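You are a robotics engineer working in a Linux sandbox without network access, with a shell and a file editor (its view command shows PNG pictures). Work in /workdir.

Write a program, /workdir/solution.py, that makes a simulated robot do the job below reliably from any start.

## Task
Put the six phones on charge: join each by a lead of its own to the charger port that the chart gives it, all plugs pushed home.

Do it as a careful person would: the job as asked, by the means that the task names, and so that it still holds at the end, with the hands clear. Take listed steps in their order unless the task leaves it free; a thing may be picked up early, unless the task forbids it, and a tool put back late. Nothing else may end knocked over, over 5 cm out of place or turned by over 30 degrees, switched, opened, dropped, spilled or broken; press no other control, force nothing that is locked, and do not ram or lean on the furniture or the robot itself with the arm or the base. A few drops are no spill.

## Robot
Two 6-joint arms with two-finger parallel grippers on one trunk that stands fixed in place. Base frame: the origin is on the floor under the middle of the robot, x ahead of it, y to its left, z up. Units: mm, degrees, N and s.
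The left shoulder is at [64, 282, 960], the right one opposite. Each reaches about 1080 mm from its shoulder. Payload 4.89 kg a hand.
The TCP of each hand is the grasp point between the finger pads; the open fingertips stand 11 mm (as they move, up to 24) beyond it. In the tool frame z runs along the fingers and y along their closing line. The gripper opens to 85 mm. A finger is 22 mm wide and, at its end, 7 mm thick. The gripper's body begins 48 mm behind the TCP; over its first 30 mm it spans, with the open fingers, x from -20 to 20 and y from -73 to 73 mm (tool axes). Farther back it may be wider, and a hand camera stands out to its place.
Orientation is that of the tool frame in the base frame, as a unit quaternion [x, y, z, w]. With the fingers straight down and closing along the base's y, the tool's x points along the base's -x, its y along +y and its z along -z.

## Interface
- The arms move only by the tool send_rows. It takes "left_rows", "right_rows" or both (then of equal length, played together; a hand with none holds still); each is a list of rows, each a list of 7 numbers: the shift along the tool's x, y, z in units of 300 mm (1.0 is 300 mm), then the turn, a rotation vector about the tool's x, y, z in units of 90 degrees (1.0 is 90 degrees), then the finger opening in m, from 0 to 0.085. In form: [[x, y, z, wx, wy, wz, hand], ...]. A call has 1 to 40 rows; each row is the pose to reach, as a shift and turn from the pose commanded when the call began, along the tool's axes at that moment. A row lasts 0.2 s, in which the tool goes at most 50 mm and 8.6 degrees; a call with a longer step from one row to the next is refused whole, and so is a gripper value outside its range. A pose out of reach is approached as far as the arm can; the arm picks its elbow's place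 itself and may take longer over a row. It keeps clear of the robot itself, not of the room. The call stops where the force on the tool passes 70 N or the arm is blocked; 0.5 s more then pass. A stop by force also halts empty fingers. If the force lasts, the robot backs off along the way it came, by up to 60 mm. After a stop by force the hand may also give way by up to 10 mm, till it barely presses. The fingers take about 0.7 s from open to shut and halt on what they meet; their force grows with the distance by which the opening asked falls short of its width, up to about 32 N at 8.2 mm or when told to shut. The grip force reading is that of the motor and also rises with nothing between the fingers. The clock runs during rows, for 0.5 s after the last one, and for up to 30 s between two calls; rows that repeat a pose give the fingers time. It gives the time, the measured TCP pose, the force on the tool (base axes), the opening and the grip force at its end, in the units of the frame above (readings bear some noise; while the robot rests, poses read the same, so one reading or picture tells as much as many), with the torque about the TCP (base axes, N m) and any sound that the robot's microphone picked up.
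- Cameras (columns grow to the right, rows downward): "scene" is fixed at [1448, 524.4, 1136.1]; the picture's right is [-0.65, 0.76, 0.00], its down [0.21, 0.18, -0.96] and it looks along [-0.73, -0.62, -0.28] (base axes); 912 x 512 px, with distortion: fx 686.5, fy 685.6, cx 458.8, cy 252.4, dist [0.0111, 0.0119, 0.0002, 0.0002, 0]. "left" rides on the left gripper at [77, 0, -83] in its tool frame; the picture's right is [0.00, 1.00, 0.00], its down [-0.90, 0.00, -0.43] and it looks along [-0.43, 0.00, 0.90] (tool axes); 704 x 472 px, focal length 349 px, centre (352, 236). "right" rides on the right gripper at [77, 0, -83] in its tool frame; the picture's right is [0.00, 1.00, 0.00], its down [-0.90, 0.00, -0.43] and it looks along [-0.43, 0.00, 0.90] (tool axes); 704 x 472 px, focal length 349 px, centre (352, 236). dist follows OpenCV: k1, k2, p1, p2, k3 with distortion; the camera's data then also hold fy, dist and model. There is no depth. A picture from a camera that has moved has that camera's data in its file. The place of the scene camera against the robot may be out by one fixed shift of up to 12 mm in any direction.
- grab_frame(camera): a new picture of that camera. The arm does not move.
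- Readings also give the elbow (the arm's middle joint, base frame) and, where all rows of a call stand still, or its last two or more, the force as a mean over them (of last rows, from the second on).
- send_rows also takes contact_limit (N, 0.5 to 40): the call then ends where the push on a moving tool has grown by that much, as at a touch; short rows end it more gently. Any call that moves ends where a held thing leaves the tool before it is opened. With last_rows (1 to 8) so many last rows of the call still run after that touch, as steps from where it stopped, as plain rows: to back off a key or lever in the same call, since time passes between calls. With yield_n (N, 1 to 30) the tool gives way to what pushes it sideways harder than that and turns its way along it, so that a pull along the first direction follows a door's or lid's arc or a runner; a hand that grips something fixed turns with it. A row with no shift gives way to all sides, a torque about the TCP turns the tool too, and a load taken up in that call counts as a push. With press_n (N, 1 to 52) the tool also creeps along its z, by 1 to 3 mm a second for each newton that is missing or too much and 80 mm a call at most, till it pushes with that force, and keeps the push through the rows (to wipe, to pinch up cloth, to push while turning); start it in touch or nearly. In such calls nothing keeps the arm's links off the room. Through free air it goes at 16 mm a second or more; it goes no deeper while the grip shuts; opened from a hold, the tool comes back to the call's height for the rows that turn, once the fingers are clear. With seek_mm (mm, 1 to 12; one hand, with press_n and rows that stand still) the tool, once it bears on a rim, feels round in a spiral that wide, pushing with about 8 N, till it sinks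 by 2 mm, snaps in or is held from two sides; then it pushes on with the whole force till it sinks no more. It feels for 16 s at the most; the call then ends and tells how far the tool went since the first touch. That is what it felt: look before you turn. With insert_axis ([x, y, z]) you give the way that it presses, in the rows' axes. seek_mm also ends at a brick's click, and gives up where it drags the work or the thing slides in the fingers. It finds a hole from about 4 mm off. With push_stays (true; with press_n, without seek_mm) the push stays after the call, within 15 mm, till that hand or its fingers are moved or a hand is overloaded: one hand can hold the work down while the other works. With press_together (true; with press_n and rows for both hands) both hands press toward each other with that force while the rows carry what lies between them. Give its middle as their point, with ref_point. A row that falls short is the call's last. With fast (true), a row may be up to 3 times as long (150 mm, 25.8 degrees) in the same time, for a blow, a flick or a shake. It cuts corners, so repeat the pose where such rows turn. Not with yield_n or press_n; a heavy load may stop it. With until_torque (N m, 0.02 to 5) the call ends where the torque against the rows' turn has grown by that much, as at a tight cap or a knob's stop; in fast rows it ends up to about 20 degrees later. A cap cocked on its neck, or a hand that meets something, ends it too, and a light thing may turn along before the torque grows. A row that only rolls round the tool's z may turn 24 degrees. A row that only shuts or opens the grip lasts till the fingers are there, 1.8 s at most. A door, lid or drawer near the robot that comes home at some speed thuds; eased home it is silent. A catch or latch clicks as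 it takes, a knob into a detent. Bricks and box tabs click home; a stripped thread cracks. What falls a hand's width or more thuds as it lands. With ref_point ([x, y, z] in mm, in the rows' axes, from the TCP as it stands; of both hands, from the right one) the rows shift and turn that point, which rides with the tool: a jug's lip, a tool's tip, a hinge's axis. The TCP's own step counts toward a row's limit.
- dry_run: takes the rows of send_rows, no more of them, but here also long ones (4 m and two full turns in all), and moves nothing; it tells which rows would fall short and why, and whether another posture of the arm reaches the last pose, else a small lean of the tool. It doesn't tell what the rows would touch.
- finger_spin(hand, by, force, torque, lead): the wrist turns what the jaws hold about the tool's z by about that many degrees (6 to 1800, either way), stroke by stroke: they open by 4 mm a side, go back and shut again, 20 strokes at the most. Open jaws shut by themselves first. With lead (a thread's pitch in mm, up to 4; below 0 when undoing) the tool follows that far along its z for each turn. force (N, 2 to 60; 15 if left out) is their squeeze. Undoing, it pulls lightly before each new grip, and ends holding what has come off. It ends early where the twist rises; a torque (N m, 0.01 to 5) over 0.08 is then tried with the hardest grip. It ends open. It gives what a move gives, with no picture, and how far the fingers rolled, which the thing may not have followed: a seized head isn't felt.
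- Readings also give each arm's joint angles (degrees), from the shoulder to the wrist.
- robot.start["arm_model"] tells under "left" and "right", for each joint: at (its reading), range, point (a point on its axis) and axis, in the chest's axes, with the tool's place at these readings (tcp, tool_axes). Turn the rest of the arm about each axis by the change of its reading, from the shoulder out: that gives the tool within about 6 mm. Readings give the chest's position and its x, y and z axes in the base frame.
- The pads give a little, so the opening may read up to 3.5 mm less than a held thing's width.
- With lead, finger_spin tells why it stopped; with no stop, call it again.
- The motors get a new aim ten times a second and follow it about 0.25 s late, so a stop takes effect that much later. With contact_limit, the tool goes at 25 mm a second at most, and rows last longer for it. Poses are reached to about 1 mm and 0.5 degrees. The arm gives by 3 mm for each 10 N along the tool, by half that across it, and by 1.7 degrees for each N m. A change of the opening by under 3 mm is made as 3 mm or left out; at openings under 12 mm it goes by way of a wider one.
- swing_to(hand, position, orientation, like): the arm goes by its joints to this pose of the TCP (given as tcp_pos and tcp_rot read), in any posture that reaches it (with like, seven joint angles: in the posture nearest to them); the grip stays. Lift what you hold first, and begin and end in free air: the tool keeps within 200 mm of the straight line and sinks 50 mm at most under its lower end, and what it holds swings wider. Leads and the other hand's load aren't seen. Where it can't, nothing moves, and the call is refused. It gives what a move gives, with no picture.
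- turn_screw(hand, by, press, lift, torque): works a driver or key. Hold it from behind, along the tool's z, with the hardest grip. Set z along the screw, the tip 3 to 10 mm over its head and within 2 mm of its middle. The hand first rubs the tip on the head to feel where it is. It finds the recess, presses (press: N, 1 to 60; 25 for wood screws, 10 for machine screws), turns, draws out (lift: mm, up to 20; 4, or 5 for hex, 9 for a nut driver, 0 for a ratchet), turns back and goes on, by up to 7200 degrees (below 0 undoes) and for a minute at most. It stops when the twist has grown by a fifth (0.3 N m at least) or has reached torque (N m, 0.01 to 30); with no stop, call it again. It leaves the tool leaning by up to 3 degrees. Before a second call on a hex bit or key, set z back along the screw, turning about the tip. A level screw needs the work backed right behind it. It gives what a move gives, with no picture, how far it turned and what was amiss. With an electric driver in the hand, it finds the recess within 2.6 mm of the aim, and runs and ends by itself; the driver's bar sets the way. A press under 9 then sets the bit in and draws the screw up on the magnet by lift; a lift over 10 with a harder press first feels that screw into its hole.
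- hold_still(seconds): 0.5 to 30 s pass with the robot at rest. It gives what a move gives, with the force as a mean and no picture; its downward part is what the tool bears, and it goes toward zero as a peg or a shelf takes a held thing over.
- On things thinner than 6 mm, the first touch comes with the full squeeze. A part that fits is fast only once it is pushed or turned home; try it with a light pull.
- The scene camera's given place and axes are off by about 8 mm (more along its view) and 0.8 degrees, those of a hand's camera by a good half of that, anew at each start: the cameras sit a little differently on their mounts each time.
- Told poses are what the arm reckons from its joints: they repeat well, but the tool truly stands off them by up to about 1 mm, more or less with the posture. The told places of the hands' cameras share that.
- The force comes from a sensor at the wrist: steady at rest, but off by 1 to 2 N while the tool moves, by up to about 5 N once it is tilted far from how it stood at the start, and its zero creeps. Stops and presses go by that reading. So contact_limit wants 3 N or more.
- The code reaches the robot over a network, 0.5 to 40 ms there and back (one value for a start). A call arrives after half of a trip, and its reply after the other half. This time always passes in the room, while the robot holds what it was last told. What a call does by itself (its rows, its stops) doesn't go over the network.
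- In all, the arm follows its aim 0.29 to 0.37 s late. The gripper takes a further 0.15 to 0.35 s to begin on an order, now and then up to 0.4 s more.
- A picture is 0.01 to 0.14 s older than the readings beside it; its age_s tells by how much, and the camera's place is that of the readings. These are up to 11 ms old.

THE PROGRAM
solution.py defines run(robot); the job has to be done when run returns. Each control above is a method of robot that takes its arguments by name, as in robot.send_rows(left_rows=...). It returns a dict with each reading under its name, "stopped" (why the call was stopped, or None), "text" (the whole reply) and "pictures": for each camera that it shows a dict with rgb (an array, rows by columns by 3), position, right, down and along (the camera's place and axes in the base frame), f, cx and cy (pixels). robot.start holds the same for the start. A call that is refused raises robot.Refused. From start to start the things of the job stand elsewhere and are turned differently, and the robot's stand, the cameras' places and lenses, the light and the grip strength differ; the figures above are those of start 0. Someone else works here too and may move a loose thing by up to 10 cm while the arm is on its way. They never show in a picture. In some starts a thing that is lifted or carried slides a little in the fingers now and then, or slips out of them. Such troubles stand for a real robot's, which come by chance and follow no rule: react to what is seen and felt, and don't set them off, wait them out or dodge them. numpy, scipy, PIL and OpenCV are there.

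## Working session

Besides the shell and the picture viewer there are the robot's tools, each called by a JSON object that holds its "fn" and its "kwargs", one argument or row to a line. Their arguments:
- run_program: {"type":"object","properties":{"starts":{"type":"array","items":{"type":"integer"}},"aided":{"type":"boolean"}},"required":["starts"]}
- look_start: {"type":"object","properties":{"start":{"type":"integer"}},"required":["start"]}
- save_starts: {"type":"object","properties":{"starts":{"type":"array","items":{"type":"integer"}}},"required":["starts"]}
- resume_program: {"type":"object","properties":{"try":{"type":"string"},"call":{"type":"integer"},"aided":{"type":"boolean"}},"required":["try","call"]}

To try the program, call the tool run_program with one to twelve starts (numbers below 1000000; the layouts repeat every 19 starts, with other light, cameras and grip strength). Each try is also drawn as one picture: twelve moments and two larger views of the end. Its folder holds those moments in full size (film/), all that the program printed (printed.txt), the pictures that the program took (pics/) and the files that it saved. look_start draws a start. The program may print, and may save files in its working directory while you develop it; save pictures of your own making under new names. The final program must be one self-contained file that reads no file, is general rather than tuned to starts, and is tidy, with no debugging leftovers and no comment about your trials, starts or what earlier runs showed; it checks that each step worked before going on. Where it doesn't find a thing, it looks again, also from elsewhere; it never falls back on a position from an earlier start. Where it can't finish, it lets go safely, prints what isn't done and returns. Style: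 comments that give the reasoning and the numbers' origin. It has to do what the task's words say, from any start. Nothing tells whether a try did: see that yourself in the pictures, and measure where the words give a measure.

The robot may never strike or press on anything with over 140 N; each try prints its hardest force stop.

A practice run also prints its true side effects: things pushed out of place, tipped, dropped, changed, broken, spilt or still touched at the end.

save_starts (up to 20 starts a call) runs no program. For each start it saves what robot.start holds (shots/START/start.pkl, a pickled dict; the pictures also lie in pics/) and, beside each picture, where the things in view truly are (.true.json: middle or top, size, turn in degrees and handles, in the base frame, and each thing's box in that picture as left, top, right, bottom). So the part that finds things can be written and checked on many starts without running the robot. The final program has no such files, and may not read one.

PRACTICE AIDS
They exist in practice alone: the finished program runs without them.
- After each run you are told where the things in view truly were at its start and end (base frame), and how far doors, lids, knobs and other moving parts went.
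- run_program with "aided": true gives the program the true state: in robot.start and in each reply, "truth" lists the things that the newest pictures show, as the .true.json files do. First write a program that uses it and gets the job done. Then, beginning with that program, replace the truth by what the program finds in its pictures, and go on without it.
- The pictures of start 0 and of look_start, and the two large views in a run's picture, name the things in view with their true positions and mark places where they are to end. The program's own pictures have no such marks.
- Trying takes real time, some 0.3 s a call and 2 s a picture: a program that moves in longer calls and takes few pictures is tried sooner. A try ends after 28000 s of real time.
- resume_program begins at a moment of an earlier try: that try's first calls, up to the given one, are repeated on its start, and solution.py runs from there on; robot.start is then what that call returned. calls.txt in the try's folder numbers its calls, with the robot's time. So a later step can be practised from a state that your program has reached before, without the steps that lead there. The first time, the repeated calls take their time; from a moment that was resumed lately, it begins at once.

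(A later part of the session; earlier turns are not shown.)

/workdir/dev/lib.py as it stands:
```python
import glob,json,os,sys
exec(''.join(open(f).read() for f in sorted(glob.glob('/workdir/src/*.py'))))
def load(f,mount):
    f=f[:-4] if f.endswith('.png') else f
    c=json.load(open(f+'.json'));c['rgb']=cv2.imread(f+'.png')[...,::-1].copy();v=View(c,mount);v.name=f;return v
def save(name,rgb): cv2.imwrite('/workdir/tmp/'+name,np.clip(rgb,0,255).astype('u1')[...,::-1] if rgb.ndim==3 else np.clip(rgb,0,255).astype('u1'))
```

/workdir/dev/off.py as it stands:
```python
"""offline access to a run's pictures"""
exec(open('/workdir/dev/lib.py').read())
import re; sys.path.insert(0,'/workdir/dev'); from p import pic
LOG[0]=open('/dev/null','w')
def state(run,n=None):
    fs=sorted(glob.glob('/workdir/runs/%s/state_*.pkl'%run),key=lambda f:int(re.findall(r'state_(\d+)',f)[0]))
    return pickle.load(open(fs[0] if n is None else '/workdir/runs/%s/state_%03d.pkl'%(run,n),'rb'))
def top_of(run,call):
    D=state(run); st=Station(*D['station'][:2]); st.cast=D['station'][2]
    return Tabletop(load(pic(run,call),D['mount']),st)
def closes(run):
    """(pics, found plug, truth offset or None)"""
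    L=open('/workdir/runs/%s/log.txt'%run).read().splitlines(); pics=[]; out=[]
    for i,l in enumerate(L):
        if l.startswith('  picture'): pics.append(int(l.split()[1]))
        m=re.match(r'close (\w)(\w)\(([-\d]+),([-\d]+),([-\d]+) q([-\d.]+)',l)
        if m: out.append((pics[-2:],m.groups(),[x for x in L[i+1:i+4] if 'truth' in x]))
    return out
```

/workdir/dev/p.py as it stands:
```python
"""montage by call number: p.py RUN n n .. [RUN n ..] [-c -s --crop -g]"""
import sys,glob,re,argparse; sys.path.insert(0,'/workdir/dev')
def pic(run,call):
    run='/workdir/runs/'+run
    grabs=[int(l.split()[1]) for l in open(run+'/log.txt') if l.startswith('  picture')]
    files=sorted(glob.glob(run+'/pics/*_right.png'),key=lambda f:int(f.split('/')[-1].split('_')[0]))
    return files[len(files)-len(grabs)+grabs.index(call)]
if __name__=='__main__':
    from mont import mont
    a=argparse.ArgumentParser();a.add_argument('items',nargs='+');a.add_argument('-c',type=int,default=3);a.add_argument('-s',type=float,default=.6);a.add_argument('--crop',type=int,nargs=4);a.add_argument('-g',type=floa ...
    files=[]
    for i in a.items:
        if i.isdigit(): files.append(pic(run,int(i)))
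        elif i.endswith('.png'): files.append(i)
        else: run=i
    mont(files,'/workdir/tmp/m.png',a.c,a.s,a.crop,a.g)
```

```bash
cd /workdir; sed -n 300,600p src/60_skills.py
```

```text
    def held_front(self):
        return self.hand.pos + self.hand.axes @ self.hold.front

    def put_down(self, laid):
        """Lay the held plug on the table like this one."""
        hand, hold = self.hand, self.hold
        log('put down', laid)  #D
        pos = laid.front - hand_frame(laid.heading, hold.pitch, hold.roll) @ hold.front
        self.rise()
        hand.turn_toward(hand_frame(laid.heading))
        hand.travel(self.above(pos, laid.heading, hold.pitch, hold.roll),
                    leg(pos + 20 * UP, hand.leaned(pos + 20 * UP, laid.heading, hold.pitch, hold.roll),
                        step=25, dwell=1))
        hand.travel(leg(pos - UP, step=3), contact_limit=4)
        hold.end.plug = laid
        self.let_go()

    def let_go(self):
        if not self.hand.opening:
            self.hand.grip(self.hand.gap + 9)
        self.hold = None
        self.rise()

    def slide(self, end, shift, turn, tops):
        """Press a fingertip on a plug and draw it along over the table by this shift and turn.

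        This needs no room beside the plug, and the hand may lean as far as the reach asks for.
        """
        hand, plug, kind, way = self.hand, end.plug, end.kind, shift / FOLLOWS
        # The finger begins on the plug's trailing side, as it creeps forward over it.
        sideways = direction(plug.heading - 90)
        early = np.clip((shift - way) @ sideways / 2, 2 - kind.width / 2, kind.width / 2 - 2)
        sink = (plug.middle[2] - self.station.table - kind.height / 2) * UP

        def stroke(back, skew, roll):
            """Poses along the way, with the hand growing as upright as the reach allows."""
            spot = plug.at(kind.length / 2 + back) + early * sideways + kind.height / 2 * UP

            def pose(share, last_roll):
                axes = hand_frame(plug.heading + skew + share * turn, 0, roll + share * (last_roll - roll))
                edge = [0, -np.sign(roll) * FINGER_THICK, FINGER_LENGTH]
                return spot + share * way - axes @ edge, axes

            rolls = np.sign(roll) * np.arange(6, abs(roll), 3)
            last_roll = next((less for less in rolls if self.reaches(*pose(1, less - 2 * np.sign(roll)))), roll)
            return (pose(share, last_roll) for share in np.linspace(0, 1, 5))

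        def oddness(choice):
            back, skew, roll = choice
            return (3 * back + abs(wrapped(2 * skew)) / 8 + abs(roll) + 8 * self.whim(end)
                    + abs(wrapped(plug.heading + skew - self.station.heading)) / 10)

        choices = itertools.product((0, 8, 16), range(-180, 180, 15), range(-42, 49, 6))
        choice = next((choice for choice in sorted(choices, key=oddness)
                       if all(self.fits(pos - sink, axes, 0, self.seated()) for pos, axes in stroke(*choice))), None)
        if not choice:
            raise Trouble('the %s plug at %s is out of reach' % (kind.name, plug.middle.round()))
        log('slide', plug, shift[:2], '%.0f' % turn, 'hand', *choice)  #D
        (first, axes), *others = stroke(*choice)
        over = first + (2 + 0.25 * abs(plug.tilt)) * UP
        self.come_over(end, over, axes, self.way_in(end, over, axes, tops)[0])
        hand.travel(leg(first - sink - 6 * UP, step=2), contact_limit=4)
        # 1.2 mm beyond the touch make some 4 N.  At over 10 mm a second the fingertip would skid.
        pressed = (hand.pos[2] - first[2] - 1.2) * UP
        log('  pressed', pressed[2])  #D
        hand.travel(leg(first + pressed, dwell=1),
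                    *(leg(pos + pressed, axes, step=1.8) for pos, axes in others),
                    leg(dwell=1), leg(others[-1][0] + pressed + 5 * UP), contact_limit=9)
        end.plug = plug.moved(shift - sink, turn)
        self.rise(contact_limit=5)

    def pitches_for(self, hole):
        """With which pitches of the hand a plug from the table can be put into this hole."""
        station, good = self.station, []
        for pitch in (0, 5, 10, 15):
            seat = hole.place - hand_frame(station.heading, pitch) @ [-14 - 0.3 * pitch, 0, 21]
            if all(self.reaches(seat + ahead * station.ahead, hand_frame(station.heading, pitch, 1))
                   for ahead in (0, hole.kind.tip_length + 5)):
                good.append(pitch)
        return good

    def press(self, force, way, stretch):
        """Push that way with this force during the leg; return whether a plug snapped in."""
        hand, snaps = self.hand, self.hand.snaps
        hand.travel(stretch, press_n=force, insert_axis=[float(x) for x in hand.aim_axes.T @ way])
        # The commanded pose now lies deeper than the hand, by what the arm gives.
        hand.aim = hand.pos - GIVE * (hand.force @ way) * way
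        return hand.snaps > snaps

    def level(self, hole):
        """Press the held plug on the charger's top, with the hand pitched as this hole needs it.

        The plug turns between the pads until it lies flat, and the hand's height then tells how
        deep it sits in them.
        """
        hand, station, hold, kind = self.hand, self.station, self.hold, self.hold.kind
        cables = [self.across(end.hole.place) for end in self.seated() if end.kind is SMALL]
        choices = itertools.product(self.pitches_for(hole), range(-135, 136, 5))
        for pitch, across in sorted(choices, key=lambda choice: (
                8 * abs(choice[0] - hold.pitch / 2) + abs(choice[1] - self.across(hole.place)))):
            axes = hand_frame(station.heading, pitch)
            # It turns about the middle of what the pads cover of it.
            pivot = kind.length / 2 + 5 * (hold.pitch < 0)
            front = hold.front + pivot * (plug_axis(hold.pitch) - plug_axis(pitch))
            flat = station.at(across, -kind.length - 7, CHARGER_TOP + kind.height / 2)
            pos = flat - axes @ front
            if (all(abs(across - cable) > 27 for cable in cables)
                    and self.reaches(pos + 25 * UP, axes) and self.reaches(pos, axes)):
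                break
        else:
            return
        hand.move(self.above(pos, station.heading, pitch), leg(pos + 16 * UP, axes, step=20, dwell=1))
        self.peek('before level')  #D
        # Against the full grip, 10 N turn it only half way; 30 N leave it within a degree.
        self.press(30, -UP, leg(dwell=12))
        deeper = flat[2] - (hand.pos + hand.axes @ front)[2]
        log('level', across, hold.pitch, pitch, '%.1f' % deeper)  #D
        hold.front, hold.pitch, hold.rough = front + hand.axes.T @ (deeper * UP), pitch, False
        hand.travel(leg(pos + 8 * UP, step=5), self.above(pos, station.heading, pitch))
        self.check_hold()

    def depth_in(self, hole):
        return self.hold.kind.tip_length - (self.held_front() - hole.place) @ self.station.ahead

    def rock(self, hole):
        """Push a plug that has found the opening, and rock it; return whether it snapped in.

        The snap takes some 16 N, and a plug that is more than 3 degrees askew jams half way.  One
        from the table mostly has its nose too low, one from a socket too high.
        """
        hand, station = self.hand, self.station
        pos, axes, nose = hand.pos, hand.axes, 1 if self.hold.roll else -1
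        for pitch, roll in ((0, 0), (4, 0), (0, 4), (0, -4), (8, 0), (-4, 0), (-8, 0), (0, 0)):
            turn = Rotation.from_rotvec(nose * pitch * axes[:, 1] + roll * station.ahead, degrees=True)
            to, to_axes = hole.place + turn.apply(pos - hole.place), turn.as_matrix() @ axes
            if self.reaches(to, to_axes):
                slack = hand.aim + hand.aim_axes @ self.hold.front - (to + to_axes @ self.hold.front)
                to = to + (slack @ station.ahead) * station.ahead
                snapped = self.press(22, -station.ahead, leg(to, to_axes, step=1.5, dwell=4))
                log('  rock', pitch, roll, 'depth %.1f' % self.depth_in(hole), snapped)  #D
                if snapped:
                    return True
        return False

    def sidesteps(self, hole, end):
        """How far across from a hole the hand may come down with or for this end, the best first.

        Coming straight down, it cannot drive a cable before it.  But it passes beside one that
        hangs from a phone above, and then nudges it away: on the outside of that cable's bend, or
        if it is the end's own cable, on the inside, as it would get a twist otherwise.
        """
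        for other in self.seated():
            apart = self.across(other.hole.place) - self.across(hole.place)
            if abs(apart) < 24 and other.hole.place[2] > hole.place[2] + 10:
                outside = self.across(other.hole.place) - self.across(other.twin.plug.middle)
                side = np.copysign(28, -outside if other is end.twin else outside)
                return [apart + side, apart - side, 0]
        return [0, 20, -20]

    def try_hole(self, hole, attempt):
        """Feel for the hole with the held plug and push it home; return whether it snapped in."""
        hand, station, hold = self.hand, self.station, self.hold
        axes = hand_frame(station.heading, hold.pitch, hold.roll)
        seat = hole.place - axes @ hold.front
        before = seat + self.bias * station.across + (hold.kind.tip_length + 4) * station.ahead
        entry = sorted((before + offset * station.across + 3 * station.ahead
                        for offset in self.sidesteps(hole, hold.end)),
                       key=lambda place: not self.fits(place, axes, hole.kind.width + 4, self.seated()))[attempt]
        log('insert', hole.name, seat, self.bias, entry - before)  #D
        hand.move(self.above(entry, station.heading, hold.pitch, hold.roll),
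                  leg(entry + 20 * UP, hand.leaned(entry, station.heading, hold.pitch, hold.roll), step=20))
        clear = hand.travel(leg(entry, step=5, dwell=1), leg(before, axes, step=5, dwell=1), contact_limit=6)
        self.check_hold()
        self.peek()  #D

        def drawn_back():
            out = hand.pos + max((before - hand.pos) @ station.ahead, 0) * station.ahead
            return leg(out, step=6, dwell=1)

        def poke(offset):
            """After a miss, push lightly: the rim could shift the plug in the fingers."""
            if depths:
                hand.travel(drawn_back())
                hand.move(leg(before + 1.6 * (offset[0] * station.across + offset[1] * UP), axes, dwell=1))
            snapped = self.press(13 if depths else 22, -station.ahead, leg(dwell=9))
            depths[offset] = self.depth_in(hole)
            log('  try', *offset, 'depth %.1f' % depths[offset], snapped)  #D
            return snapped

        # An opening's funnel takes a plug from 1.1 mm off, so pokes 1.6 mm apart leave no gap.
        # The second is well beside the opening, and shows how deep one goes that misses it.
        depths, snapped = {}, False
        for offset in [(0, 0), (-3, 0), (1, 0), (-1, 0), (0, 1), (0, -1), (1, 1), (-1, 1), (1, -1), (-1, -1)] * clear:
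            snapped, deepest = poke(offset), max(depths, key=depths.get)
            if not snapped and depths[deepest] > min(depths.values()) + 1.2:
                snapped = (deepest != offset and poke(deepest)) or self.rock(hole)
                break
            if snapped or depths[offset] < -5:
                break
        if snapped:
            self.bias += 0.5 * np.clip((hand.pos - seat) @ station.across - self.bias, -2, 2)
            hand.travel(leg(hand.pos, step=4, dwell=1))
            log('SEATED', hole.name, offset, 'off', hand.pos - seat, 'F', hand.force)  #D
        else:
            self.peek('failed')  #D
            hand.travel(drawn_back(), leg(entry, axes, step=8))
            self.rise()
            if min(depths.values(), default=0) > 4:
                raise Trouble('the %s plug has slid back between the fingers' % hold.kind.name)
        return snapped

    def insert(self, hole):
        """Put the held plug into the hole, push it home and let it go."""
        hold = self.hold
        for attempt in range(3):
            if (attempt or hold.rough) and not hold.roll:
                self.level(hole)
            if self.try_hole(hole, attempt):
                front = np.append(self.held_front()[:2], hole.place[2])
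                hole.end, hold.end.hole = hold.end, hole
                hold.end.plug = Plug(hold.kind, front, self.station.heading, hold.end.white, 1.0)
                return self.let_go()
        hole.misses += 1
        raise Trouble('the plug does not go into %s' % hole.name)

    def unseat(self, end):
        """Note that an end has left its hole.  Its cable would lay it some way before the charger."""
        front = self.station.at(self.across(end.hole.place), 55, end.kind.height / 2)
        end.plug = end.plug.moved(front - end.plug.front)
        end.hole.end = end.hole = None

    def grip_seated(self, end):
        """Close the fingers on a plug that sits in a hole.

        A plug picked off the table lies square to the fingers, so the hand must be upright to put
        it in, and upright it does not reach the farthest holes.  A plug meant for one of those is
        taken with the hand leaning outward.  At 28 degrees the pads bear on two opposite edges of
        the body, straight across its diagonal, and so do not twist it.
        """
        hand, station, kind, front = self.hand, self.station, end.kind, end.plug.front
        pitches = self.pitches_for(end.hole) if self.pitches_for(end.goal) else []
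        if pitches:
            pitch, roll = pitches[0], 0
            grasp = Grasp(end.plug, 0, pitch, roll, station.table, pitches)
            pos = grasp.pos
            aside = self.sidesteps(end.hole, end)[end.failures % 3] * station.across
            self.come_over(end, pos + (kind.height + 2.5) * UP, grasp.axes, aside)
            hand.grip(grasp.opening)
        else:
            pitch, roll = 0, 28
            axes = hand_frame(station.heading, pitch, roll)
            # 8.5 mm behind the body's front, the lower finger clears the shelf.
            pos = front - axes @ [-19.5, 0, 14]
            hand.move(leg(pos - 40 * axes[:, 2], axes, kind.width + 12, dwell=3))
        if not hand.travel(leg(pos, step=4, dwell=2), contact_limit=5):
            raise Trouble('the way to the plug in %s is barred' % end.hole.name)
        hand.grip(0)
        if hand.gap < kind.height - 2:
            self.unseat(end)
            raise Trouble('a %s plug has left its hole' % kind.name)
        if abs(hand.gap - kind.width) > 3.5:
            raise Trouble('the fingers closed to %.1f mm on the plug in %s' % (hand.gap, end.hole.name))
        self.hold = Hold(end, hand.axes.T @ (front - hand.pos) * [1, 0, 1], pitch, roll)

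    def draw_out(self, end):
        """Take a plug out of its hole; return whether it sat fast, as a pop tells."""
        hand, pops = self.hand, len(self.hand.pops)
        self.grip_seated(end)
        self.unseat(end)
        hand.move(leg(hand.pos + 22 * self.station.ahead, step=3, dwell=1))
        self.hold.rough = len(hand.pops) == pops
        del hand.pops[pops:pops + 1]
        self.check_hold()
        self.rise(contact_limit=6)
        return not self.hold.rough

    def tug(self, toward):
        """Carry the held plug so far out that its cable draws the other end away from there."""
        hand, station = self.hand, self.station
        out = station.at(min(self.across(toward), -40), 310, 200)
        level = np.linalg.norm((out - toward)[:2])
        # A cable this long starts to draw its plug when it is nearly straight.
        out[2] = station.table + np.sqrt(max((CABLE_LENGTH + 100) ** 2 - level ** 2, 150 ** 2))
        back = hand.pos, hand.axes
        hand.travel(leg(out, hand.leaned(out, station.heading, 15), step=10, dwell=1), contact_limit=4)
        log('tug', out, hand.pos)  #D
        hand.travel(leg(*back, step=20, dwell=1))
        self.check_hold()
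```

```bash
cd /workdir; cat src/70_job.py; cat dev/debug.py; cat dev/build.sh dev/ed.py
```

```text
# ------------------------------------------------------------------------------------ the job

class Job(Handler):
    """Chooses what to do next from fresh pictures, one plug at a time."""

    # Stands for a view of all the leads: from above, and from either side.
    OVERVIEWS = np.array([(-10, 95, 290, 0, 10, 0), (-180, 90, 260, 0, 10, 20), (80, 70, 250, 0, 10, 8)])
    # The order of the leads, counted from the robot.  The two farthest are out of reach and have
    # to be slid nearer, so the one before them goes first and makes room.
    SEQUENCE = (3, 4, 5, 2, 1, 0)

    def __init__(self, robot):
        super().__init__(robot)
        self.troubles = 0
        self.top = None  # the last overview
        self.subject = None  # the end that is being dealt with
        self.suspects = []  # seated ends of which one has come loose, the likeliest first

    def overview(self):
        """Look at all the leads, and bring what is known of their ends up to date."""
        # After each trouble the stands shift, so that other things are hidden than before.
        stands = self.OVERVIEWS + [(0, -25, 20)[self.troubles % 3], 0, 0, 0, 0, 0]
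        top = self.top = Tabletop(self.look_around(stands[:1])[0], self.station)
        # Plugs that are in their holes appear in the picture too, shifted by their height.
        seated = [top.as_seen(end.plug.at(back)) for end in self.seated() for back in (6, 18, 30)]
        sources = {plug: top for plug in top.plugs()
                   if all(np.linalg.norm(plug.middle - place) > 11 for place in seated)}
        if sum(plug.score > 0.62 for plug in sources) < len(self.holes) - len(self.seated()):
            overlay = Overlay([top] + [Tabletop(view, self.station) for view in self.look_around(stands[1:])])
            log('  single', list(sources))  #D
            # What only the first picture shows is in the air, and so more often a cable.
            for plug in sources:
                plug.score -= 0.08
            sources.update({plug: overlay for plug in overlay.plugs()})
            log('  overlay', [plug for plug in sources if sources[plug] is overlay])  #D
        self.adopt(top, self.follow(distinct(sources), sources))
        log('overview', [end.plug if end.plug in sources else ('?', end.plug, end.hint and end.hint[0]) for end in self.loose()])  #D
        return top

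    def follow(self, plugs, sources):
        """Match the known loose ends with the plugs now seen; return the plugs left over.

        Most plugs stay where they were, so the cost soon levels off with distance: one that was
        dragged far cannot take the place of one that lies still.  An end may also be hidden, but
        that grows less likely with each close look that does not find it.
        """
        loose = self.loose()
        costs = np.zeros((len(loose), len(plugs) + len(loose)))
        for row, end in enumerate(loose):
            costs[row] = 1.35 + 0.3 * min(len(end.searched), 2)
            for column, plug in enumerate(plugs):
                distance = np.linalg.norm(plug.middle - sources[plug].as_seen(end.plug.middle))
                tried = sum(np.linalg.norm(plug.middle - place) < 15 for place in end.searched)
                costs[row, column] = (1 - np.exp(-distance / 25) + distance / 900 + 0.8 * tried
                                      + abs(wrapped(plug.heading - end.plug.heading)) / 900
                                      + 3 * max(0.62 - plug.score, 0) + 0.9 * (plug.white != end.white)
                                      + 0.3 * (plug.kind is not end.kind))
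        columns = linear_sum_assignment(costs)[1]
        for end, column in zip(loose, columns):
            end.hint = None
            if column < len(plugs):
                source = sources[plugs[column]]
                plugs[column].white = end.white
                plug = source.plug_near(plugs[column], [end.kind])
                sources[plug] = source  #D
                if min(plug.score, plugs[column].score) > 0.56:
                    end.plug, end.eye = plug, source.eye
                else:
                    end.hint = plug, source.eye
        return [plug for column, plug in enumerate(plugs) if column not in columns]

    def adopt(self, top, plugs):
        """Make leads of those plugs that a cable is seen to join.

        Where two cables run together, it helps that a lead's ends mostly lie near each other.
        """
        wide, small = ([plug for plug in plugs if plug.kind is kind and plug.score > 0.5]
                       for kind in (WIDE, SMALL))
        if len(self.ends) >= len(self.holes) or not wide or not small:
            return
        likely = np.array([[
            (link + np.exp(-np.linalg.norm(one.middle - other.middle) / 80)
             + 3 * min(one.score, other.score, 0.65)) * (one.white == other.white)
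            for link, other in zip(top.links(one.cable_end, one.heading, one.white, small), small)]
            for one in wide])
        log('adopt', wide, small, likely * 10)  #D
        for row, column in sorted(zip(*linear_sum_assignment(likely, maximize=True)),
                                  key=lambda pair: -likely[pair]):
            if likely[row, column] > 2.35 and len(self.ends) < len(self.holes):
                one, other = End(wide[row], top.eye), End(small[column], top.eye)
                one.twin, other.twin = other, one
                self.ends += [one, other]

    def before_port(self, port, places, aside=0.0, ahead=0.0):
        """Which of these places a plug in that port would put out of the fingers' reach, give or
        take the margins."""
        offsets = places - port.place
        return ((abs(offsets @ self.station.across) < 21 + aside)
                & (offsets @ self.station.ahead < 50 + ahead))

    def overreach(self, plug):
        """How far a plug lies beyond the 927 mm that an upright hand reaches at the table."""
        return np.linalg.norm((plug.middle - self.hand.shoulder)[:2]) - 927

    def in_the_way(self, plug, goals, other):
        """For which goals the plug, or the cable that it trails, would close in on the other."""
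        spine = other.spine()[0][::3, :2]
        path = np.array([plug.at(back) + share * (1 - back / 130) * (goals - plug.middle)
                         for back in (5, 20, 45, 70) for share in (0, 0.25, 0.5, 0.75, 1)])[..., :2]
        apart = np.linalg.norm(path[..., None, :] - spine, axis=-1).min(-1).reshape(4, 5, -1)
        room = np.array([25, 25, 12, 12])[:, None]
        return (apart[:, 1:].min(1) < np.minimum(room, apart[:, 0] - 1)).any(0) | (apart[:2, -1].min(0) < 23)

    def better_place(self, end, top, pitches, port=None, claims=(), slack=0.0):
        """The plug as it would lie at the nearest place where it can be taken with ease.

        It keeps clear of `port`, and of the ways that other plugs claim for themselves.  With
        `slack` it may still lie so far out of reach.
        """
        station, plug = self.station, end.plug
        places = grid(station.at(0, 0, end.kind.height / 2), station.across, station.ahead,
                      np.arange(-215, 230, 5), np.arange(36, 190, 5)).reshape(-1, 3)
        clutter = np.where(top.on_table > 0, top.cover, 1).astype(np.float32)
        cv2.line(clutter, *top.cells(plug.at(np.array([[-8], [55]]))).round().astype(int).tolist(),
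                 0, int(22 / top.STEP))
        clutter = cv2.blur(clutter, (int(40 / top.STEP), int(36 / top.STEP)))
        distances = np.linalg.norm((places - plug.middle)[:, :2], axis=1)
        costs = distances + 200 * top.read(clutter, places[None])[0] + 1000 * (distances < 15)
        # Pushed back along its own cable, a plug tends to swing round or to spring back.
        costs += np.maximum((places - plug.middle) @ direction(plug.heading), 0)
        for hole in self.holes:
            if hole is port or hole.kind is WIDE and hole.end:
                costs += 1000 * self.before_port(hole, places, 9, 9)
            if hole.kind is WIDE and hole.end:
                # The way there must not cross a seated plug, and had better not cross its cable.
                here, there = (station.local(where) - station.local(hole.place) for where in (plug.middle, places))
                crossing = here[1] + (there[:, 1] - here[1]) * abs(here[0]) / (abs(here[0] - there[:, 0]) + 1e-6)
                costs += (here[0] * there[:, 0] < 0) * np.where(crossing < 65, 1000, 40)
        for other in self.loose():
            if other is not end:
                claimed = any(other is claimant for claimant, _ in claims)
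                costs += (1000 if claimed else 90) * self.in_the_way(plug, places, other.plug)
        # Some reach is kept in hand, and more for a plug that has sprung back or lagged before.
        outward = (6 + 5 * min(end.shifts, 4) - slack) * station.across
        off_square = wrapped(plug.heading - station.heading)
        turn = np.clip(np.clip(off_square, -30, 15) - off_square, -50, 50)
        for index in np.argsort(costs):
            laid = plug.moved(places[index] - plug.middle, turn)
            farther = laid.moved(outward)
            if (self.overreach(farther) < 70 and self.plan_grasp(farther, pitches, [], 500)
                    and (slack or self.plan_grasp(laid, pitches, self.seated(), 500))
                    and not any(self.in_the_way(claimant.plug, goal[None], laid)[0]
                                for claimant, goal in claims)):
                return laid
        raise Trouble('there is no room for the %s plug' % end.kind.name)

    def shift(self, end, top, close, pitches, port=None, claims=(), slack=0.0):
        """Slide a plug toward a better place, or else first a plug that lies in its way there."""
        goal = self.better_place(end, top, pitches, port, claims, slack)
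        log('shift', end.plug, 'to', goal)  #D
        claims = [*claims, (end, goal.middle)]
        in_the_way = [other for other in self.loose() if all(other is not one for one, _ in claims)
                      and other.shifts < 5 and other.failures < 3
                      and self.in_the_way(end.plug, goal.middle[None], other.plug)[0]]
        if in_the_way and len(claims) < 4:
            other = min(in_the_way, key=lambda other: np.linalg.norm(other.plug.middle - end.plug.middle))
            return self.shift(other, top, None, [0], port, claims)
        self.subject = end
        end.shifts, end.fumbles = end.shifts + 1, 0
        close = close or self.look_at(end)
        shift, turn = (goal.middle - end.plug.middle) * [1, 1, 0], wrapped(goal.heading - end.plug.heading)
        # Over a longer stroke the fingertip would creep off the plug.
        share = 1 / max(1, np.linalg.norm(shift) / 80, abs(turn) / 50)
        self.slide(end, share * shift, share * turn, close)

    def stand_in(self, end, hole):
        """The hole that an end goes into first, on its way to this one; None if it finds no room.

        An upright hand has to reach it.  And the cable from a port must not come to lie along its
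        lead's small plug, so in that case the wide plug waits in the next port.
        """
        spares = [other for other in self.holes
                  if other.kind is hole.kind and not other.end and self.pitches_for(other)]
        if hole not in spares:
            return min(spares, key=lambda other: np.linalg.norm(other.place - hole.partner.place), default=None)
        if end.kind is SMALL or end.twin.hole:
            return hole
        side = np.sign(self.across(end.plug.middle) - self.across(end.twin.plug.middle))
        spares = [other for other in spares if np.linalg.norm(other.place - hole.place) < 1.5 * PORT_PITCH
                  and side * (self.across(other.place) - self.across(end.twin.plug.middle)) > 30]
        in_line = self.before_port(hole, end.twin.plug.middle, 9, np.inf)
        return spares[0] if in_line and spares else hole

    def choose(self):
        """The end to deal with next and its hole; of a fresh lead, the wide end.

        A lead that is begun is finished at once, before other cables come to lie on its free end.
        The free leads go to the free pairs of holes in the order in which they lie, so that the
        fewest cross.
        """
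        ports = sorted((hole for hole in self.holes if hole.kind is WIDE),
                       key=lambda port: self.across(port.place + port.partner.place))

        def turn(hole):
            """A phone beyond easy reach needs another one as its stand-in, so it cannot be late."""
            port = hole if hole.kind is WIDE else hole.partner
            usual = self.SEQUENCE.index(ports.index(port))
            return usual if self.pitches_for(port.partner) else min(usual, 2.4)

        moves = [(turn(end.twin.goal) / 10 - 1, end, end.twin.goal.partner)
                 for end in self.loose() if end.twin.hole]
        # A plug stays in its stand-in until the far leads are done, as its loop would be in the way.
        moves += [(2.5, end, end.goal) for end in self.seated() if end.hole is not end.goal]
        goals = [end.goal for end in self.seated()]
        free = [port for port in ports if port not in goals and port.partner not in goals]
        leads = [end for end in self.loose() if end.kind is WIDE and not end.twin.hole]
        if free and leads:
            gaps = [[self.across((end.plug.middle + end.twin.plug.middle) / 2)
                     - (ports.index(port) - 2.5) * PHONE_PITCH for port in free] for end in leads]
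            moves += [(turn(free[column]), leads[row], free[column])
                      for row, column in zip(*linear_sum_assignment(np.square(gaps)))]
        moves = [move for move in moves if not move[2].end]
        if not moves:
            raise Trouble('no free lead is to be seen')
        return min(moves, key=lambda move: move[0] + 0.4 * max(move[1].failures - 6, 0) ** 2)[1:]

    def small_goes_first(self, wide, port):
        """Whether a fresh lead is better begun at its small end.

        The end that waits is drawn up to 30 mm toward the charger, and must not get under a plug
        there.  And of a far lead, the nearer end clears the way for the other.
        """
        def cornered(end, ports):
            return any(self.before_port(hole, end.plug.middle, 10, 30) for hole in ports)

        small = wide.twin
        filled = [end.hole for end in self.seated() if end.kind is WIDE]
        if port.partner.end or abs(wide.failures - small.failures) > 2:
            return wide.failures > small.failures and not port.partner.end
        return (self.overreach(wide.plug) > max(self.overreach(small.plug), 0)
                or cornered(small, filled + [self.stand_in(wide, port) or port]) and not cornered(wide, filled))

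    def check_seat(self):
        """After a pop, find the plug that has come loose: put in the likeliest afresh."""
        end = self.subject = self.suspects[0]
        hole = end.hole
        if not (hole and self.draw_out(end)):
            self.suspects.clear()
        del self.suspects[:1]
        if hole:
            self.insert(hole)

    def evict(self, end, top):
        """Take a plug out of its hole for the time being, and lay it on the table."""
        hole = end.hole
        log('evict', hole.name)  #D
        self.draw_out(end)
        self.put_down(self.better_place(end, top, [0], hole if end.kind is WIDE else None))

    def set_free(self, end, top):
        """Make a plug that is lost or stuck fit to be taken; return False if there is no need.

        A plug that covers it is taken out for the time being.  Otherwise it is drawn into the
        open by its lead's other end.
        """
        for other in self.seated():
            if end.setbacks >= 2 and other.kind is WIDE and self.before_port(other.hole, end.plug.middle):
                end.setbacks, end.searched = 0, []
                self.evict(other, top)
                return True
        if end.twin.hole and (len(end.searched) >= 3 or end.setbacks >= 5 or end.shifts >= 8):
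            end.setbacks, end.shifts, end.searched, hole = 0, 0, [], end.twin.hole
            self.draw_out(end.twin)
            self.tug(end.plug.middle)
            end.plug = end.plug.moved(60 * self.station.ahead)
            self.insert(hole)
            return True
        return False

    def step(self):
        """Do the next thing toward filling a hole."""
        if self.hand.pops and not self.suspects:
            # Most often it was pulled out by its own cable, or else by one that the hand caught.
            place = self.hand.pops.pop(0)
            self.suspects = sorted(self.seated(), key=lambda end: (
                end.twin is not self.subject, np.linalg.norm(end.plug.middle - place)))
        if self.suspects:
            return self.check_seat()
        self.subject = None
        top = self.overview()
        end, hole = self.choose()
        self.subject = end
        if end.hole:
            self.draw_out(end)
            return self.insert(end.goal)
        if not end.twin.hole:
            # A leaning hand needs room, so a far plug is slid in before its own lead stands there.
            if self.overreach(end.plug) > 65 and end.shifts < 4 and end.failures < 3:
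                return self.shift(end, top, None, [0], slack=30)
            if self.small_goes_first(end, hole):
                end, hole = end.twin, hole.partner
        self.subject = end
        log('=====', end.plug, 'for', hole.name)  #D
        if self.set_free(end, top):
            return
        if hole.misses and hole.kind is SMALL:
            self.measure_again(hole)
            hole.misses = 0
        target = self.stand_in(end, hole)
        if not target:
            return self.evict(min((other for other in self.seated() if other.kind is hole.kind and self.pitches_for(other.hole)),
                                  key=lambda other: np.linalg.norm(other.hole.place - hole.partner.place)), top)
        pitches = self.pitches_for(target)
        # A loose plug right before the port would end up under the one that goes in there.
        for other in self.loose():
            if (hole.kind is WIDE and other is not end and other.shifts < 3 and other.failures < 3
                    and self.before_port(target, other.plug.middle)):
                return self.shift(other, top, None, [0], target)
        close = self.look_at(end)
        grasp = self.plan_grasp(end.plug, pitches, [other for other in self.ends if other is not end],
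                                PLAIN if end.shifts < 2 else np.inf)
        if end.fumbles >= 2 or not grasp:
            return self.shift(end, top, close, pitches)
        end.fumbles += 1
        self.take(end, grasp, close)
        end.goal = hole
        self.insert(target)

    def recover(self):
        """After a trouble: lay down a plug that is still held, and lift the hand."""
        end = self.hold and self.hold.end
        if end and not end.hole:
            below = np.append(self.held_front()[:2], self.station.table + end.kind.height / 2)
            if self.hand.gap > 5:
                for place in (lambda: self.better_place(end, self.top, [0]), lambda: end.plug):
                    with contextlib.suppress(Trouble):
                        return self.put_down(place())
            # It has slipped out, and lies somewhere below.
            end.plug = end.plug.moved(below - end.plug.front)
        self.let_go()

    def undone(self):
        """The ports that are not yet joined to their phones."""
        return [hole for hole in self.holes
                if hole.kind is WIDE and not (hole.end and hole.end.twin.hole is hole.partner)]

    def work(self):
        """Go on until all is done and has been checked, or troubles will not cease."""
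        self.survey()
        log('pitches', [(hole.name, self.pitches_for(hole)) for hole in self.holes])  #D
        for _ in range(150):
            if not (self.undone() or self.suspects or self.hand.pops) or self.troubles > 40:
                return
            try:
                self.step()
            except Trouble as trouble:
                log('TROUBLE', trouble)  #D
                self.troubles += 1
                if self.subject:
                    self.subject.failures += 1
                    self.subject.setbacks += 1
                self.recover()


def run(robot):
    job = Job(robot)
    try:
        job.work()
        job.look_around(job.OVERVIEWS[:1])
    except Trouble as trouble:
        print('Stopped:', trouble)
    print('Not done:', [hole.name for hole in job.undone()])


class Counting:
    def __init__(self, robot): self.r, self.n, self.start, self.Refused = robot, 0, robot.start, robot.Refused
    def __getattr__(self, name):
        def call(**kw):
            self.n += 1
            return getattr(self.r, name)(**kw)
        return call
def P2(p): return p and (p.kind.name, p.front, p.heading, p.white, p.score, p.tilt)
def P1(t): return t and Plug(WIDE if t[0] == 'wide' else SMALL, *t[1:])
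def dump(job):
    st, H, E = job.station, job.holes, job.ends
    pickle.dump(dict(n=job.robot.n, mount=job.mount, station=(st.origin, st.heading, st.cast), chart=job.chart.__dict__,
        holes=[(h.name, h.kind.name, h.place, H.index(h.partner)) for h in H],
        ends=[(P2(e.plug), e.white, E.index(e.twin), (H.index(e.hole), H.index(e.goal)) if e.hole else None, {k: v for k, v in e.__dict__.items() if k in ('failures', 'shifts', 'fumbles', 'setbacks', 'searched', 'eye')}) for e in E],
        extra={k: v for k, v in job.__dict__.items() if k in ('bias', 'troubles')}), open('state_%03d.pkl' % job.robot.n, 'wb'))
def restore(job, path):
    D = pickle.load(open(path, 'rb')); job.mount[:] = D['mount']; job.station = Station(*D['station'][:2]); job.station.cast = D['station'][2]
    job.chart = Chart.__new__(Chart); job.chart.__dict__ = D['chart']; job.__dict__.update(D['extra'])
    H = job.holes = [Hole(name, WIDE if kind == 'wide' else SMALL, place) for name, kind, place, _ in D['holes']]
    for h, d in zip(H, D['holes']): h.partner = H[d[3]]
    E = job.ends = [End(P1(d[0]), np.array([785, 100, 1110.])) for d in D['ends']]
    for e, d in zip(E, D['ends']):
        e.white, e.twin = d[1], E[d[2]]
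        if isinstance(d[4], dict): e.__dict__.update(d[4])
        if d[3] is not None: e.hole, e.goal = (H[d[3]],) * 2 if isinstance(d[3], int) else (H[d[3][0]], H[d[3][1]]); e.hole.end = e
    job.robot.n = D['n']; job.survey = lambda: None
def peek(job, tag=''):
    job.picture(); hand, hold = job.hand, job.hold
    if hold:
        c = hand.pos + hand.axes @ hold.front + (hold.kind.length - hold.kind.tip_length) / 2 * job.station.ahead
        for t in job.truth:
            if t['name'].startswith(hold.kind.name) and np.linalg.norm(t['centre'] - c) < 14: log('   in hand', tag, t['centre'] - c, (t['yaw'] - 90) % 360, t['tilt'], t['foot_top_z'])
class Abort(Exception): pass
_step, _picture, _recover = Job.step, Surveyor.picture, Job.recover
def step(self, *a):
    dump(self); log('-- state', self.robot.n); self.n_steps = getattr(self, 'n_steps', 0) + 1
    if self.n_steps > MAX_STEPS: self.picture(); raise Abort
    return _step(self, *a)
def recover(self):
    self.n_troubles = getattr(self, 'n_troubles', 0) + 1
    if self.n_troubles > MAX_TROUBLES: self.picture(); raise Abort
    return _recover(self)
def picture(self):
    view = _picture(self)
    if self.truth: pickle.dump((self.robot.n, self.truth), open('truth.pkl', 'ab'))
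    return view
Job.step, Job.recover, Job.peek, Surveyor.picture = step, recover, peek, picture
MAX_TROUBLES, MAX_STEPS = 8, 36
def begin(robot):
    LOG[0] = open('log.txt', 'w', buffering=1)
    resumed = robot.start['clock'] > 0
    if 'arm_model' not in robot.start: robot.start['arm_model'] = {s: dict(point=[[60, y, 0]]) for s, y in (('left', 420), ('right', -420))}
    job = Job(Counting(robot))
    if resumed: restore(job, '/workdir/' + open('/workdir/dev/resume.txt').read().strip())
    return job
def run(robot):
    job = begin(robot)
    try: job.work(); job.look_around(job.OVERVIEWS[:1])
    except Trouble as trouble: print('Stopped:', trouble)
    except Abort: print('ABORT')
    print('Not done:', [hole.name for hole in job.holes if not hole.end], 'troubles', getattr(job, 'n_troubles', 0), job.hand.pops)
cd /workdir
if [ "$1" = final ]; then cat src/*.py | grep -v '#D$' > solution.py; else cat src/*.py dev/debug.py $1 > solution.py; fi
python -m py_compile solution.py
"""tiny edit helpers"""
def sub(name, old, new, n=1):
    p='/workdir/src/'+name if '/' not in name else name; s=open(p).read()
    assert s.count(old)>=1, ('missing', old[:60])
    assert n!=1 or s.count(old)==1, ('ambiguous', old[:60], s.count(old))
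    open(p,'w').write(s.replace(old,new))
def between(name, start, stop, new):
    """replace from `start` up to (not including) `stop` (None = end of file)"""
    p='/workdir/src/'+name if '/' not in name else name; s=open(p).read()
    assert s.count(start)==1, ('start', start, s.count(start))
    i=s.index(start); j=len(s) if stop is None else s.index(stop,i+1)
    open(p,'w').write(s[:i]+new+s[j:])
B,C,S,H,P,V,K,J='10_base.py 20_camera.py 30_station.py 35_chart.py 40_plugs.py 50_survey.py 60_skills.py 70_job.py'.split()
```

```bash
cd /workdir; cp -r src dev/src_v7
python dev/s.py 034_start46 | cut -c1-260 | sed -n 1,110p; cat tmp/t2.py
```

```text
S21[23] ww(838,9,65 q0.79)>port2[25][27] q0.80 take0,0,0 ins[36] [ 0.3 -1.1 0.9] 90.0 90 t9.1 OK [ 0.2 -0. -0.1]
S40[42] sw(790,19,90 q0.71)>phone3[44][46] q0.72 other 0.70 take0,0,0 e6/-12 STOP:and): the held thing left the tool; the comma TROUBLE the small plug is caught under something, or has slipped put down sw(804,13,90 q0.72)
S58[60] sw(806,12,92 q0.75)>phone3[62][64] q0.73 other 0.67 take0,0,0 e6/-4 ins[74] [ 0.5 -3.5 7. ] 91.0 78 t-2.2 t-2.3 t-2.3 t-2.3 t-2.3 t-2.4 t-2.3 t-2.3 t-2.2 t-2.1[103] failed [ 0.3 -2.6 7.3] 90.0 77[107] before level [ 0.6 -2.9 7.2] 90.0 78 level -40 0 0 
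S133[135][137][139] sb(895,14,134 q0.61)>phone6[141][143] q0.65 shift sb(894,15,134>(899,-1,105 sl0,0,12
S148[150][152][154] sb(892,7,127 q0.63)>phone6[156][158] q0.65 shift sb(891,8,127>(899,-11,105 sl0,0,6
S163[165][167][169] sb(891,1,123 q0.59)>phone6[171][173] q0.60 z743.6 t5.5 lying sb(890,1,123 q0.62) shift sb(890,2,123>(899,-21,105 sl0,0,6
S178[180][182][184] sb(891,-7,119 q0.57)>phone6[186][188] q0.55 z743.5 t4.9 lying sb(891,-6,120 q0.58) shift sb(890,-6,119>(899,-31,105 sl0,0,6
S193[195][197][199] sb(893,-17,114 q0.57)>phone6[201][203] q0.55 z743.5 t4.8 lying sb(893,-17,115 q0.58) shift sb(893,-16,114>(874,-17,105 sl0,0,6
S208[210][212][214] ?sb(874,-17,105 q0.55)>phone6[216][218] q0.52 z744.2 t8.4 lying sb(879,-18,109 q0.55) other 0.44 shift sb(879,-18,109>(859,-7,105 sl0,0,0
S223[225][227][229] wb(874,-4,131 q0.63)>port3[231][233] q0.56 lying wb(874,-4,132 q0.58) shift wb(873,-3,132>(889,-2,105 sl0,0,6
S238[240][242][244] wb(886,-4,129 q0.62)>port3[246][248] q0.59 lying wb(886,-4,129 q0.62) shift wb(885,-3,128>(899,4,105 sl0,0,12
S253[255] sb(874,-15,109 q0.67)>phone6[257][259] q0.71 z744.2 t8.5 shift sb(874,-15,109>(859,-7,105 sl0,0,0 STOP:hand): the force on the tool passed its limit
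S264[266][268][270] wb(877,-5,135 q0.64)>port3[272][274] q0.63 shift wb(877,-4,135>(894,-6,105 sl0,0,6
S279[281][283][285] wb(885,-5,133 q0.65)>port3[287][289] q0.63 shift wb(885,-4,133>(899,4,105 sl0,0,12
S294[296] sb(872,-13,110 q0.65)>phone6[298][300] q0.69 z744.0 t7.5 shift sb(872,-13,111>(854,-12,105 sl0,0,0
S305[307][309][311] wb(871,-13,133 q0.64)>port3[313][315] q0.62 lying wb(871,-13,134 q0.61) shift wb(869,-12,133>(884,-7,105 sl0,0,6
S320[322][324][326] wb(879,-10,133 q0.67)>port3[328][330] q0.65 shift wb(878,-9,133>(894,-6,105 sl0,0,6
S335[337] wb(888,-9,134 q0.72)>port3[339][341] q0.73 shift wb(886,-7,134>(899,-16,105 sl0,0,6
S346[348] wb(890,-10,134 q0.73)>port3[350][352] q0.73 shift wb(888,-9,133>(904,-6,105 sl0,0,12
S357[359] sb(870,-14,111 q0.66)>phone6[361][363] q0.71 z743.7 t5.8 shift sb(870,-15,110>(854,-2,105 sl0,0,0
S368[370][372][374] wb(881,-8,139 q0.67)>port3[376][378] q0.66 shift wb(879,-7,139>(894,-6,105 sl0,0,6
S383[385][387][389] wb(887,-8,136 q0.71)>port3[391][393] q0.71 shift wb(886,-6,137>(899,4,105 sl0,0,12
S398[400] sb(866,-14,115 q0.64)>phone6[402][404] q0.70 shift sb(866,-14,114>(849,-17,105 sl0,0,0
S409[411][413][415] wb(869,-23,135 q0.64)>port3[417][419] q0.61 lying wb(869,-23,135 q0.61) shift wb(868,-22,134>(879,-12,105 sl0,0,0
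S424[426][428][430] wb(873,-17,134 q0.69)>port3[432][434] q0.67 shift wb(873,-16,134>(884,-7,105 sl0,0,6
S439[441] wb(878,-12,139 q0.74)>port3[443][445] q0.75 shift wb(877,-11,138>(889,-2,105 sl0,0,6
S450[452][454][456] wb(882,-9,143 q0.74)>port3[458][460] q0.75 take0,0,0 TROUBLE something lies beside the wide plug
S465[467][469][471] wb(882,-9,144 q0.74)>port3[473][475] q0.75 take0,0,0 TROUBLE something lies beside the wide plug
S480[482][484][486] wb(881,-9,144 q0.73)>port3[488][490] q0.75 shift wb(880,-8,144>(894,-1,105 sl0,0,6
S495[497][499][501] wb(885,-6,145 q0.73)>port3[503][505] q0.75 take-5,0,2 e-18/0 ins[514] [ 0.2 -0.3 0.8] 90.0 87 t4.4 t-0.4 t2.5 r4.2 r9.0 OK(-3, 0) [ 0.3 1.6 -1.1]
S526[528] sb(869,-24,149 q0.70)>phone6 HEARD: pop'] tug [ 753.8 232.3 1097.3] [ 754.4 232.6 1097.7] ins[540] [-0. -0.7 0.5] 90.0 91 t9.0 OK [ 0.2 -0. -0.2]
S544[546][548][550] ?sb(869,36,149 q0.70)>phone6[552][554] q0.11 z743.4 t-4.3 lying sb(882,32,157 q0.06) other 0.18 TROUBLE the small plug is not where it was seen
S554[556][558][560] ?sb(869,36,149 q0.70)>phone6[562][564] q0.59 lying sb(798,192,310 q0.63) shift sb(798,192,310>(774,108,0 sl0,-180,12 e12/0
S570[572] sb(787,169,329 q0.65)>phone6[574][576] q0.65 other 0.60 take10,10,0 e0/-8 STOP:and): the held thing left the tool; the comma TROUBLE the small plug is caught under something, or has slipped put down sb(769,108,19 q0.65)
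S589[592] sb(767,107,18 q0.63)>phone6[594][596] q0.64 take0,5,0 e-12/4 ins[609] [-0.1 1.7 0.6] 90.0 87 t8.2 OK [ 0.5 -1. -0.1]
S613[615] shift ww(1016,-46,84>(949,-41,84 shift sw(977,-41,84>(924,-41,84[617][619] q0.76 sl0,0,24
S624[625]
exec(open('/workdir/dev/off.py').read())
def truths(run):
    f=open('/workdir/runs/%s/truth.pkl'%run,'rb')
    while True:
        try: yield pickle.load(f)
        except EOFError: return
def skew(view, plug, dbg=None):
    kind, step = plug.kind, 0.5
    sight = plug.middle - view.pos
    across = direction(plug.heading - 90)
    slant = round(abs(sight @ across / sight[2]), 1)
    bright = np.log(view.rgb.mean(2).astype(np.float32) + 6)
    own = np.median(view.sample(grid(plug.front + kind.height / 2 * UP, across, plug.axis, range(-3, 4), range(3, int(kind.length) - 2)), bright))
    like = np.clip((bright - own) / 0.3 + 1.2 if plug.white else (own - bright) / 0.5 + 1.3, 0, 1)
    weights, front_row = outline(kind, step, (slant, 0.0))
    weights = weights[front_row + 4:front_row + int((kind.length + 8) / step), :, 0].copy()
    weights = np.where(weights > 0, weights / weights[weights > 0].sum(), -weights / weights[weights < 0].sum())
    columns = (np.arange(weights.shape[1] + 16) - weights.shape[1] // 2 - 8) * step
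    rows = (np.arange(weights.shape[0] + 12) - 2) * step
    turns = np.arange(-15, 16); scores = []
    for turn in turns:
        trial = plug.moved(0, turn)
        scores.append(cv2.matchTemplate(view.sample(grid(trial.front, direction(trial.heading - 90), trial.axis, columns, rows), like), weights, cv2.TM_CCORR).max())
    scores = np.array(scores)
    if dbg is not None: 
        g=grid(plug.front, across, plug.axis, np.arange(-20,20,.5), np.arange(-8,42,.5)); dbg.append(np.hstack([view.sample(g), view.sample(g,like)[...,None].repeat(3,2)*255]))
    return np.average(turns, weights=np.maximum(scores - scores.max() + 0.01, 0)), scores.max()
res=[]; ims=[]
for run in sys.argv[1:]:
    D=state(run); st=Station(*D['station'][:2])
    for n,T in truths(run):
        view=load(pic(run,n),D['mount'])
        for t in T:
            if 'plug' not in t['name']: continue
            c=np.array(t['centre']); kind=WIDE if t['name'].startswith('wide') else SMALL
            for name,k,place,_ in D['holes']:
                if k==kind.name and np.linalg.norm(c-place-7.3*st.ahead)<3.5:
                    plug=Plug(kind,place.copy(),st.heading,'white' in t['name'],1.)
                    px=view.project(np.array([plug.at(0),plug.at(32)])).round().astype(int); s=view.pos-plug.middle
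                    m=cv2.erode(view.clear_of_open_fingers(),np.ones((21,21)),borderValue=0)
                    if np.linalg.norm(s)<240 and s[2]>0.7*np.linalg.norm(s) and all(0<=u<704 and 0<=v<472 and m[v,u] for u,v in px):
                        d=[]; a,q=skew(view,plug,d); true=wrapped(t['yaw']-180)
                        res.append((kind is WIDE,plug.white,true,t['tilt']-90,a,q,s@st.across/s[2],n)); 
                        if abs(a)>4 or abs(true)>4: ims.append(d[0]); print(run,n,name[:7],'bw'[plug.white],true,t['tilt'],'%.1f q%.2f slant %.2f'%(a,q,s@st.across/s[2]))
R=np.array(res,float); np.set_printoptions(precision=2)
for w in (0,1):
    for c in (0,1):
        r=R[(R[:,0]==w)&(R[:,1]==c)]; e=r[:,4]-r[:,2]; print('wide' if w else 'small','bw'[c],len(r),'err pct',np.percentile(e,[2,16,50,84,98]),'q',np.percentile(r[:,5],[2,50]),'true yaw',np.percentile(r[:,2],[0,2,98,100]),'tilt',np.percentile(r[:,3],[0,2,98,100]))
ims=ims[:48]; ims+=[ims[0]*0]*(-len(ims)%8); save('m.png',np.vstack([np.hstack(ims[i:i+8]) for i in range(0,len(ims),8)]))
```

```bash
cd /workdir; python dev/ov.py 034_start46 0 400; cat dev/ov.py dev/off.py dev/s.py
```

```text
['23', '42', '60', '135', '150', '165', '180', '195', '210', '225', '240', '255', '266', '281', '296', '307', '322', '337', '348', '359', '370', '385', '400']
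"""montage of the first picture of each step: ov.py RUN [from to] [-c -s]"""
import sys,re,subprocess
run=sys.argv[1]; lo,hi=(int(sys.argv[2]),int(sys.argv[3])) if len(sys.argv)>3 else (0,1e9)
L=open('/workdir/runs/%s/log.txt'%run).read().splitlines(); out=[]; want=False
for l in L:
    if l.startswith('-- state'): want=lo<=int(l.split()[2])<=hi
    if l.startswith('  picture'):
        last=l.split()[1]
        if want: out.append(last); want=False
if hi>=int(last) and last not in out: out.append(last)
print(out)
subprocess.run(['python','/workdir/dev/p.py',run,*out,'-c','4','-s','0.7','--crop','90','50','590','360']+sys.argv[4:])
"""offline access to a run's pictures"""
exec(open('/workdir/dev/lib.py').read())
import re; sys.path.insert(0,'/workdir/dev'); from p import pic
LOG[0]=open('/dev/null','w')
def state(run,n=None):
    fs=sorted(glob.glob('/workdir/runs/%s/state_*.pkl'%run),key=lambda f:int(re.findall(r'state_(\d+)',f)[0]))
    return pickle.load(open(fs[0] if n is None else '/workdir/runs/%s/state_%03d.pkl'%(run,n),'rb'))
def top_of(run,call):
    D=state(run); st=Station(*D['station'][:2]); st.cast=D['station'][2]
    return Tabletop(load(pic(run,call),D['mount']),st)
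def closes(run):
    """(pics, found plug, truth offset or None)"""
    L=open('/workdir/runs/%s/log.txt'%run).read().splitlines(); pics=[]; out=[]
    for i,l in enumerate(L):
        if l.startswith('  picture'): pics.append(int(l.split()[1]))
        m=re.match(r'close (\w)(\w)\(([-\d]+),([-\d]+),([-\d]+) q([-\d.]+)',l)
        if m: out.append((pics[-2:],m.groups(),[x for x in L[i+1:i+4] if 'truth' in x]))
    return out
"""short log view: s.py RUN [from-state [to-state]]"""
import sys,re
a=sys.argv; lo=int(a[2]) if len(a)>2 else 0; hi=int(a[3]) if len(a)>3 else 1e9
n=0; out=''
for l in open('/workdir/runs/%s/log.txt'%a[1]):
    w=l.split()
    if l.startswith('-- state'): n=int(w[2]); out+='\nS%d'%n if lo<=n<=hi else ''; continue
    if not n or not lo<=n<=hi or not w: continue
    if re.match(r'    [rl] ',l):
        if 'heard' in l and 'snap' not in l: out+=' HEARD'+l[l.index('heard')+5:].strip()
        if 'stopped' in l and 'force on the tool changed' not in l: out+=' STOP:'+l[l.index('stopped'):].strip()[-45:]
        continue
    if w[0]=='overview':
        hid=re.findall(r"\('\?', (\w\w\([^)]*\))",l); continue
    if w[0] in('adopt','hold','pressed','truth','inspect','single','overlay','risks') or w[0].startswith('['): continue
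    if w[0]=='picture': out+='[%s]'%w[1]
    elif w[0]=='=====': m=re.search(r'===== (.*) for (\w+) (\d)',l); out+=' %s%s>%s%s'%('?'*(m[1] in hid),m[1],m[2],m[3])
    elif w[0]=='close': out+=' '+' '.join(w[2:]).strip(')')
    elif w[0]=='take': out+=' take'+','.join(w[-3:])
    elif w[0]=='way': out+=' e%s/%s'%(w[1],w[2])*(w[1:3]!=['0','0'])
    elif w[0]=='insert': out+=' ins'+l[l.rindex('[')+1:].split()[0].strip('0.-')*0+(' side%.0f'%float(l[l.rindex('[')+1:].split()[0]) if abs(float(l[l.rindex('[')+1:].split()[0]))>1 else '')
    elif w[0]=='try': out+=' t'+w[4]
    elif w[0]=='rock': out+=' r'+w[4]
    elif w[0]=='in': out+=re.sub(r' +',' ',l[l.index('hand')+4:l.rindex('[')]).rstrip()
    elif w[0]=='SEATED': out+=' OK'+re.sub(r' +',' ',l[l.index('('):l.index(' F ')]).replace('(0, 0)','').replace(' off','')
    elif w[0]=='shift': out+=' shift %s>%s'%(w[1],l.split(' to ')[1].split()[0][2:])
    elif w[0]=='at': out+=' @%s %s'%(w[1][3:],w[2].strip(')'))
    elif w[0]=='slide': out+=' sl'+','.join(w[-3:])
    else: out+=' '+' '.join(w)
print(out)
```

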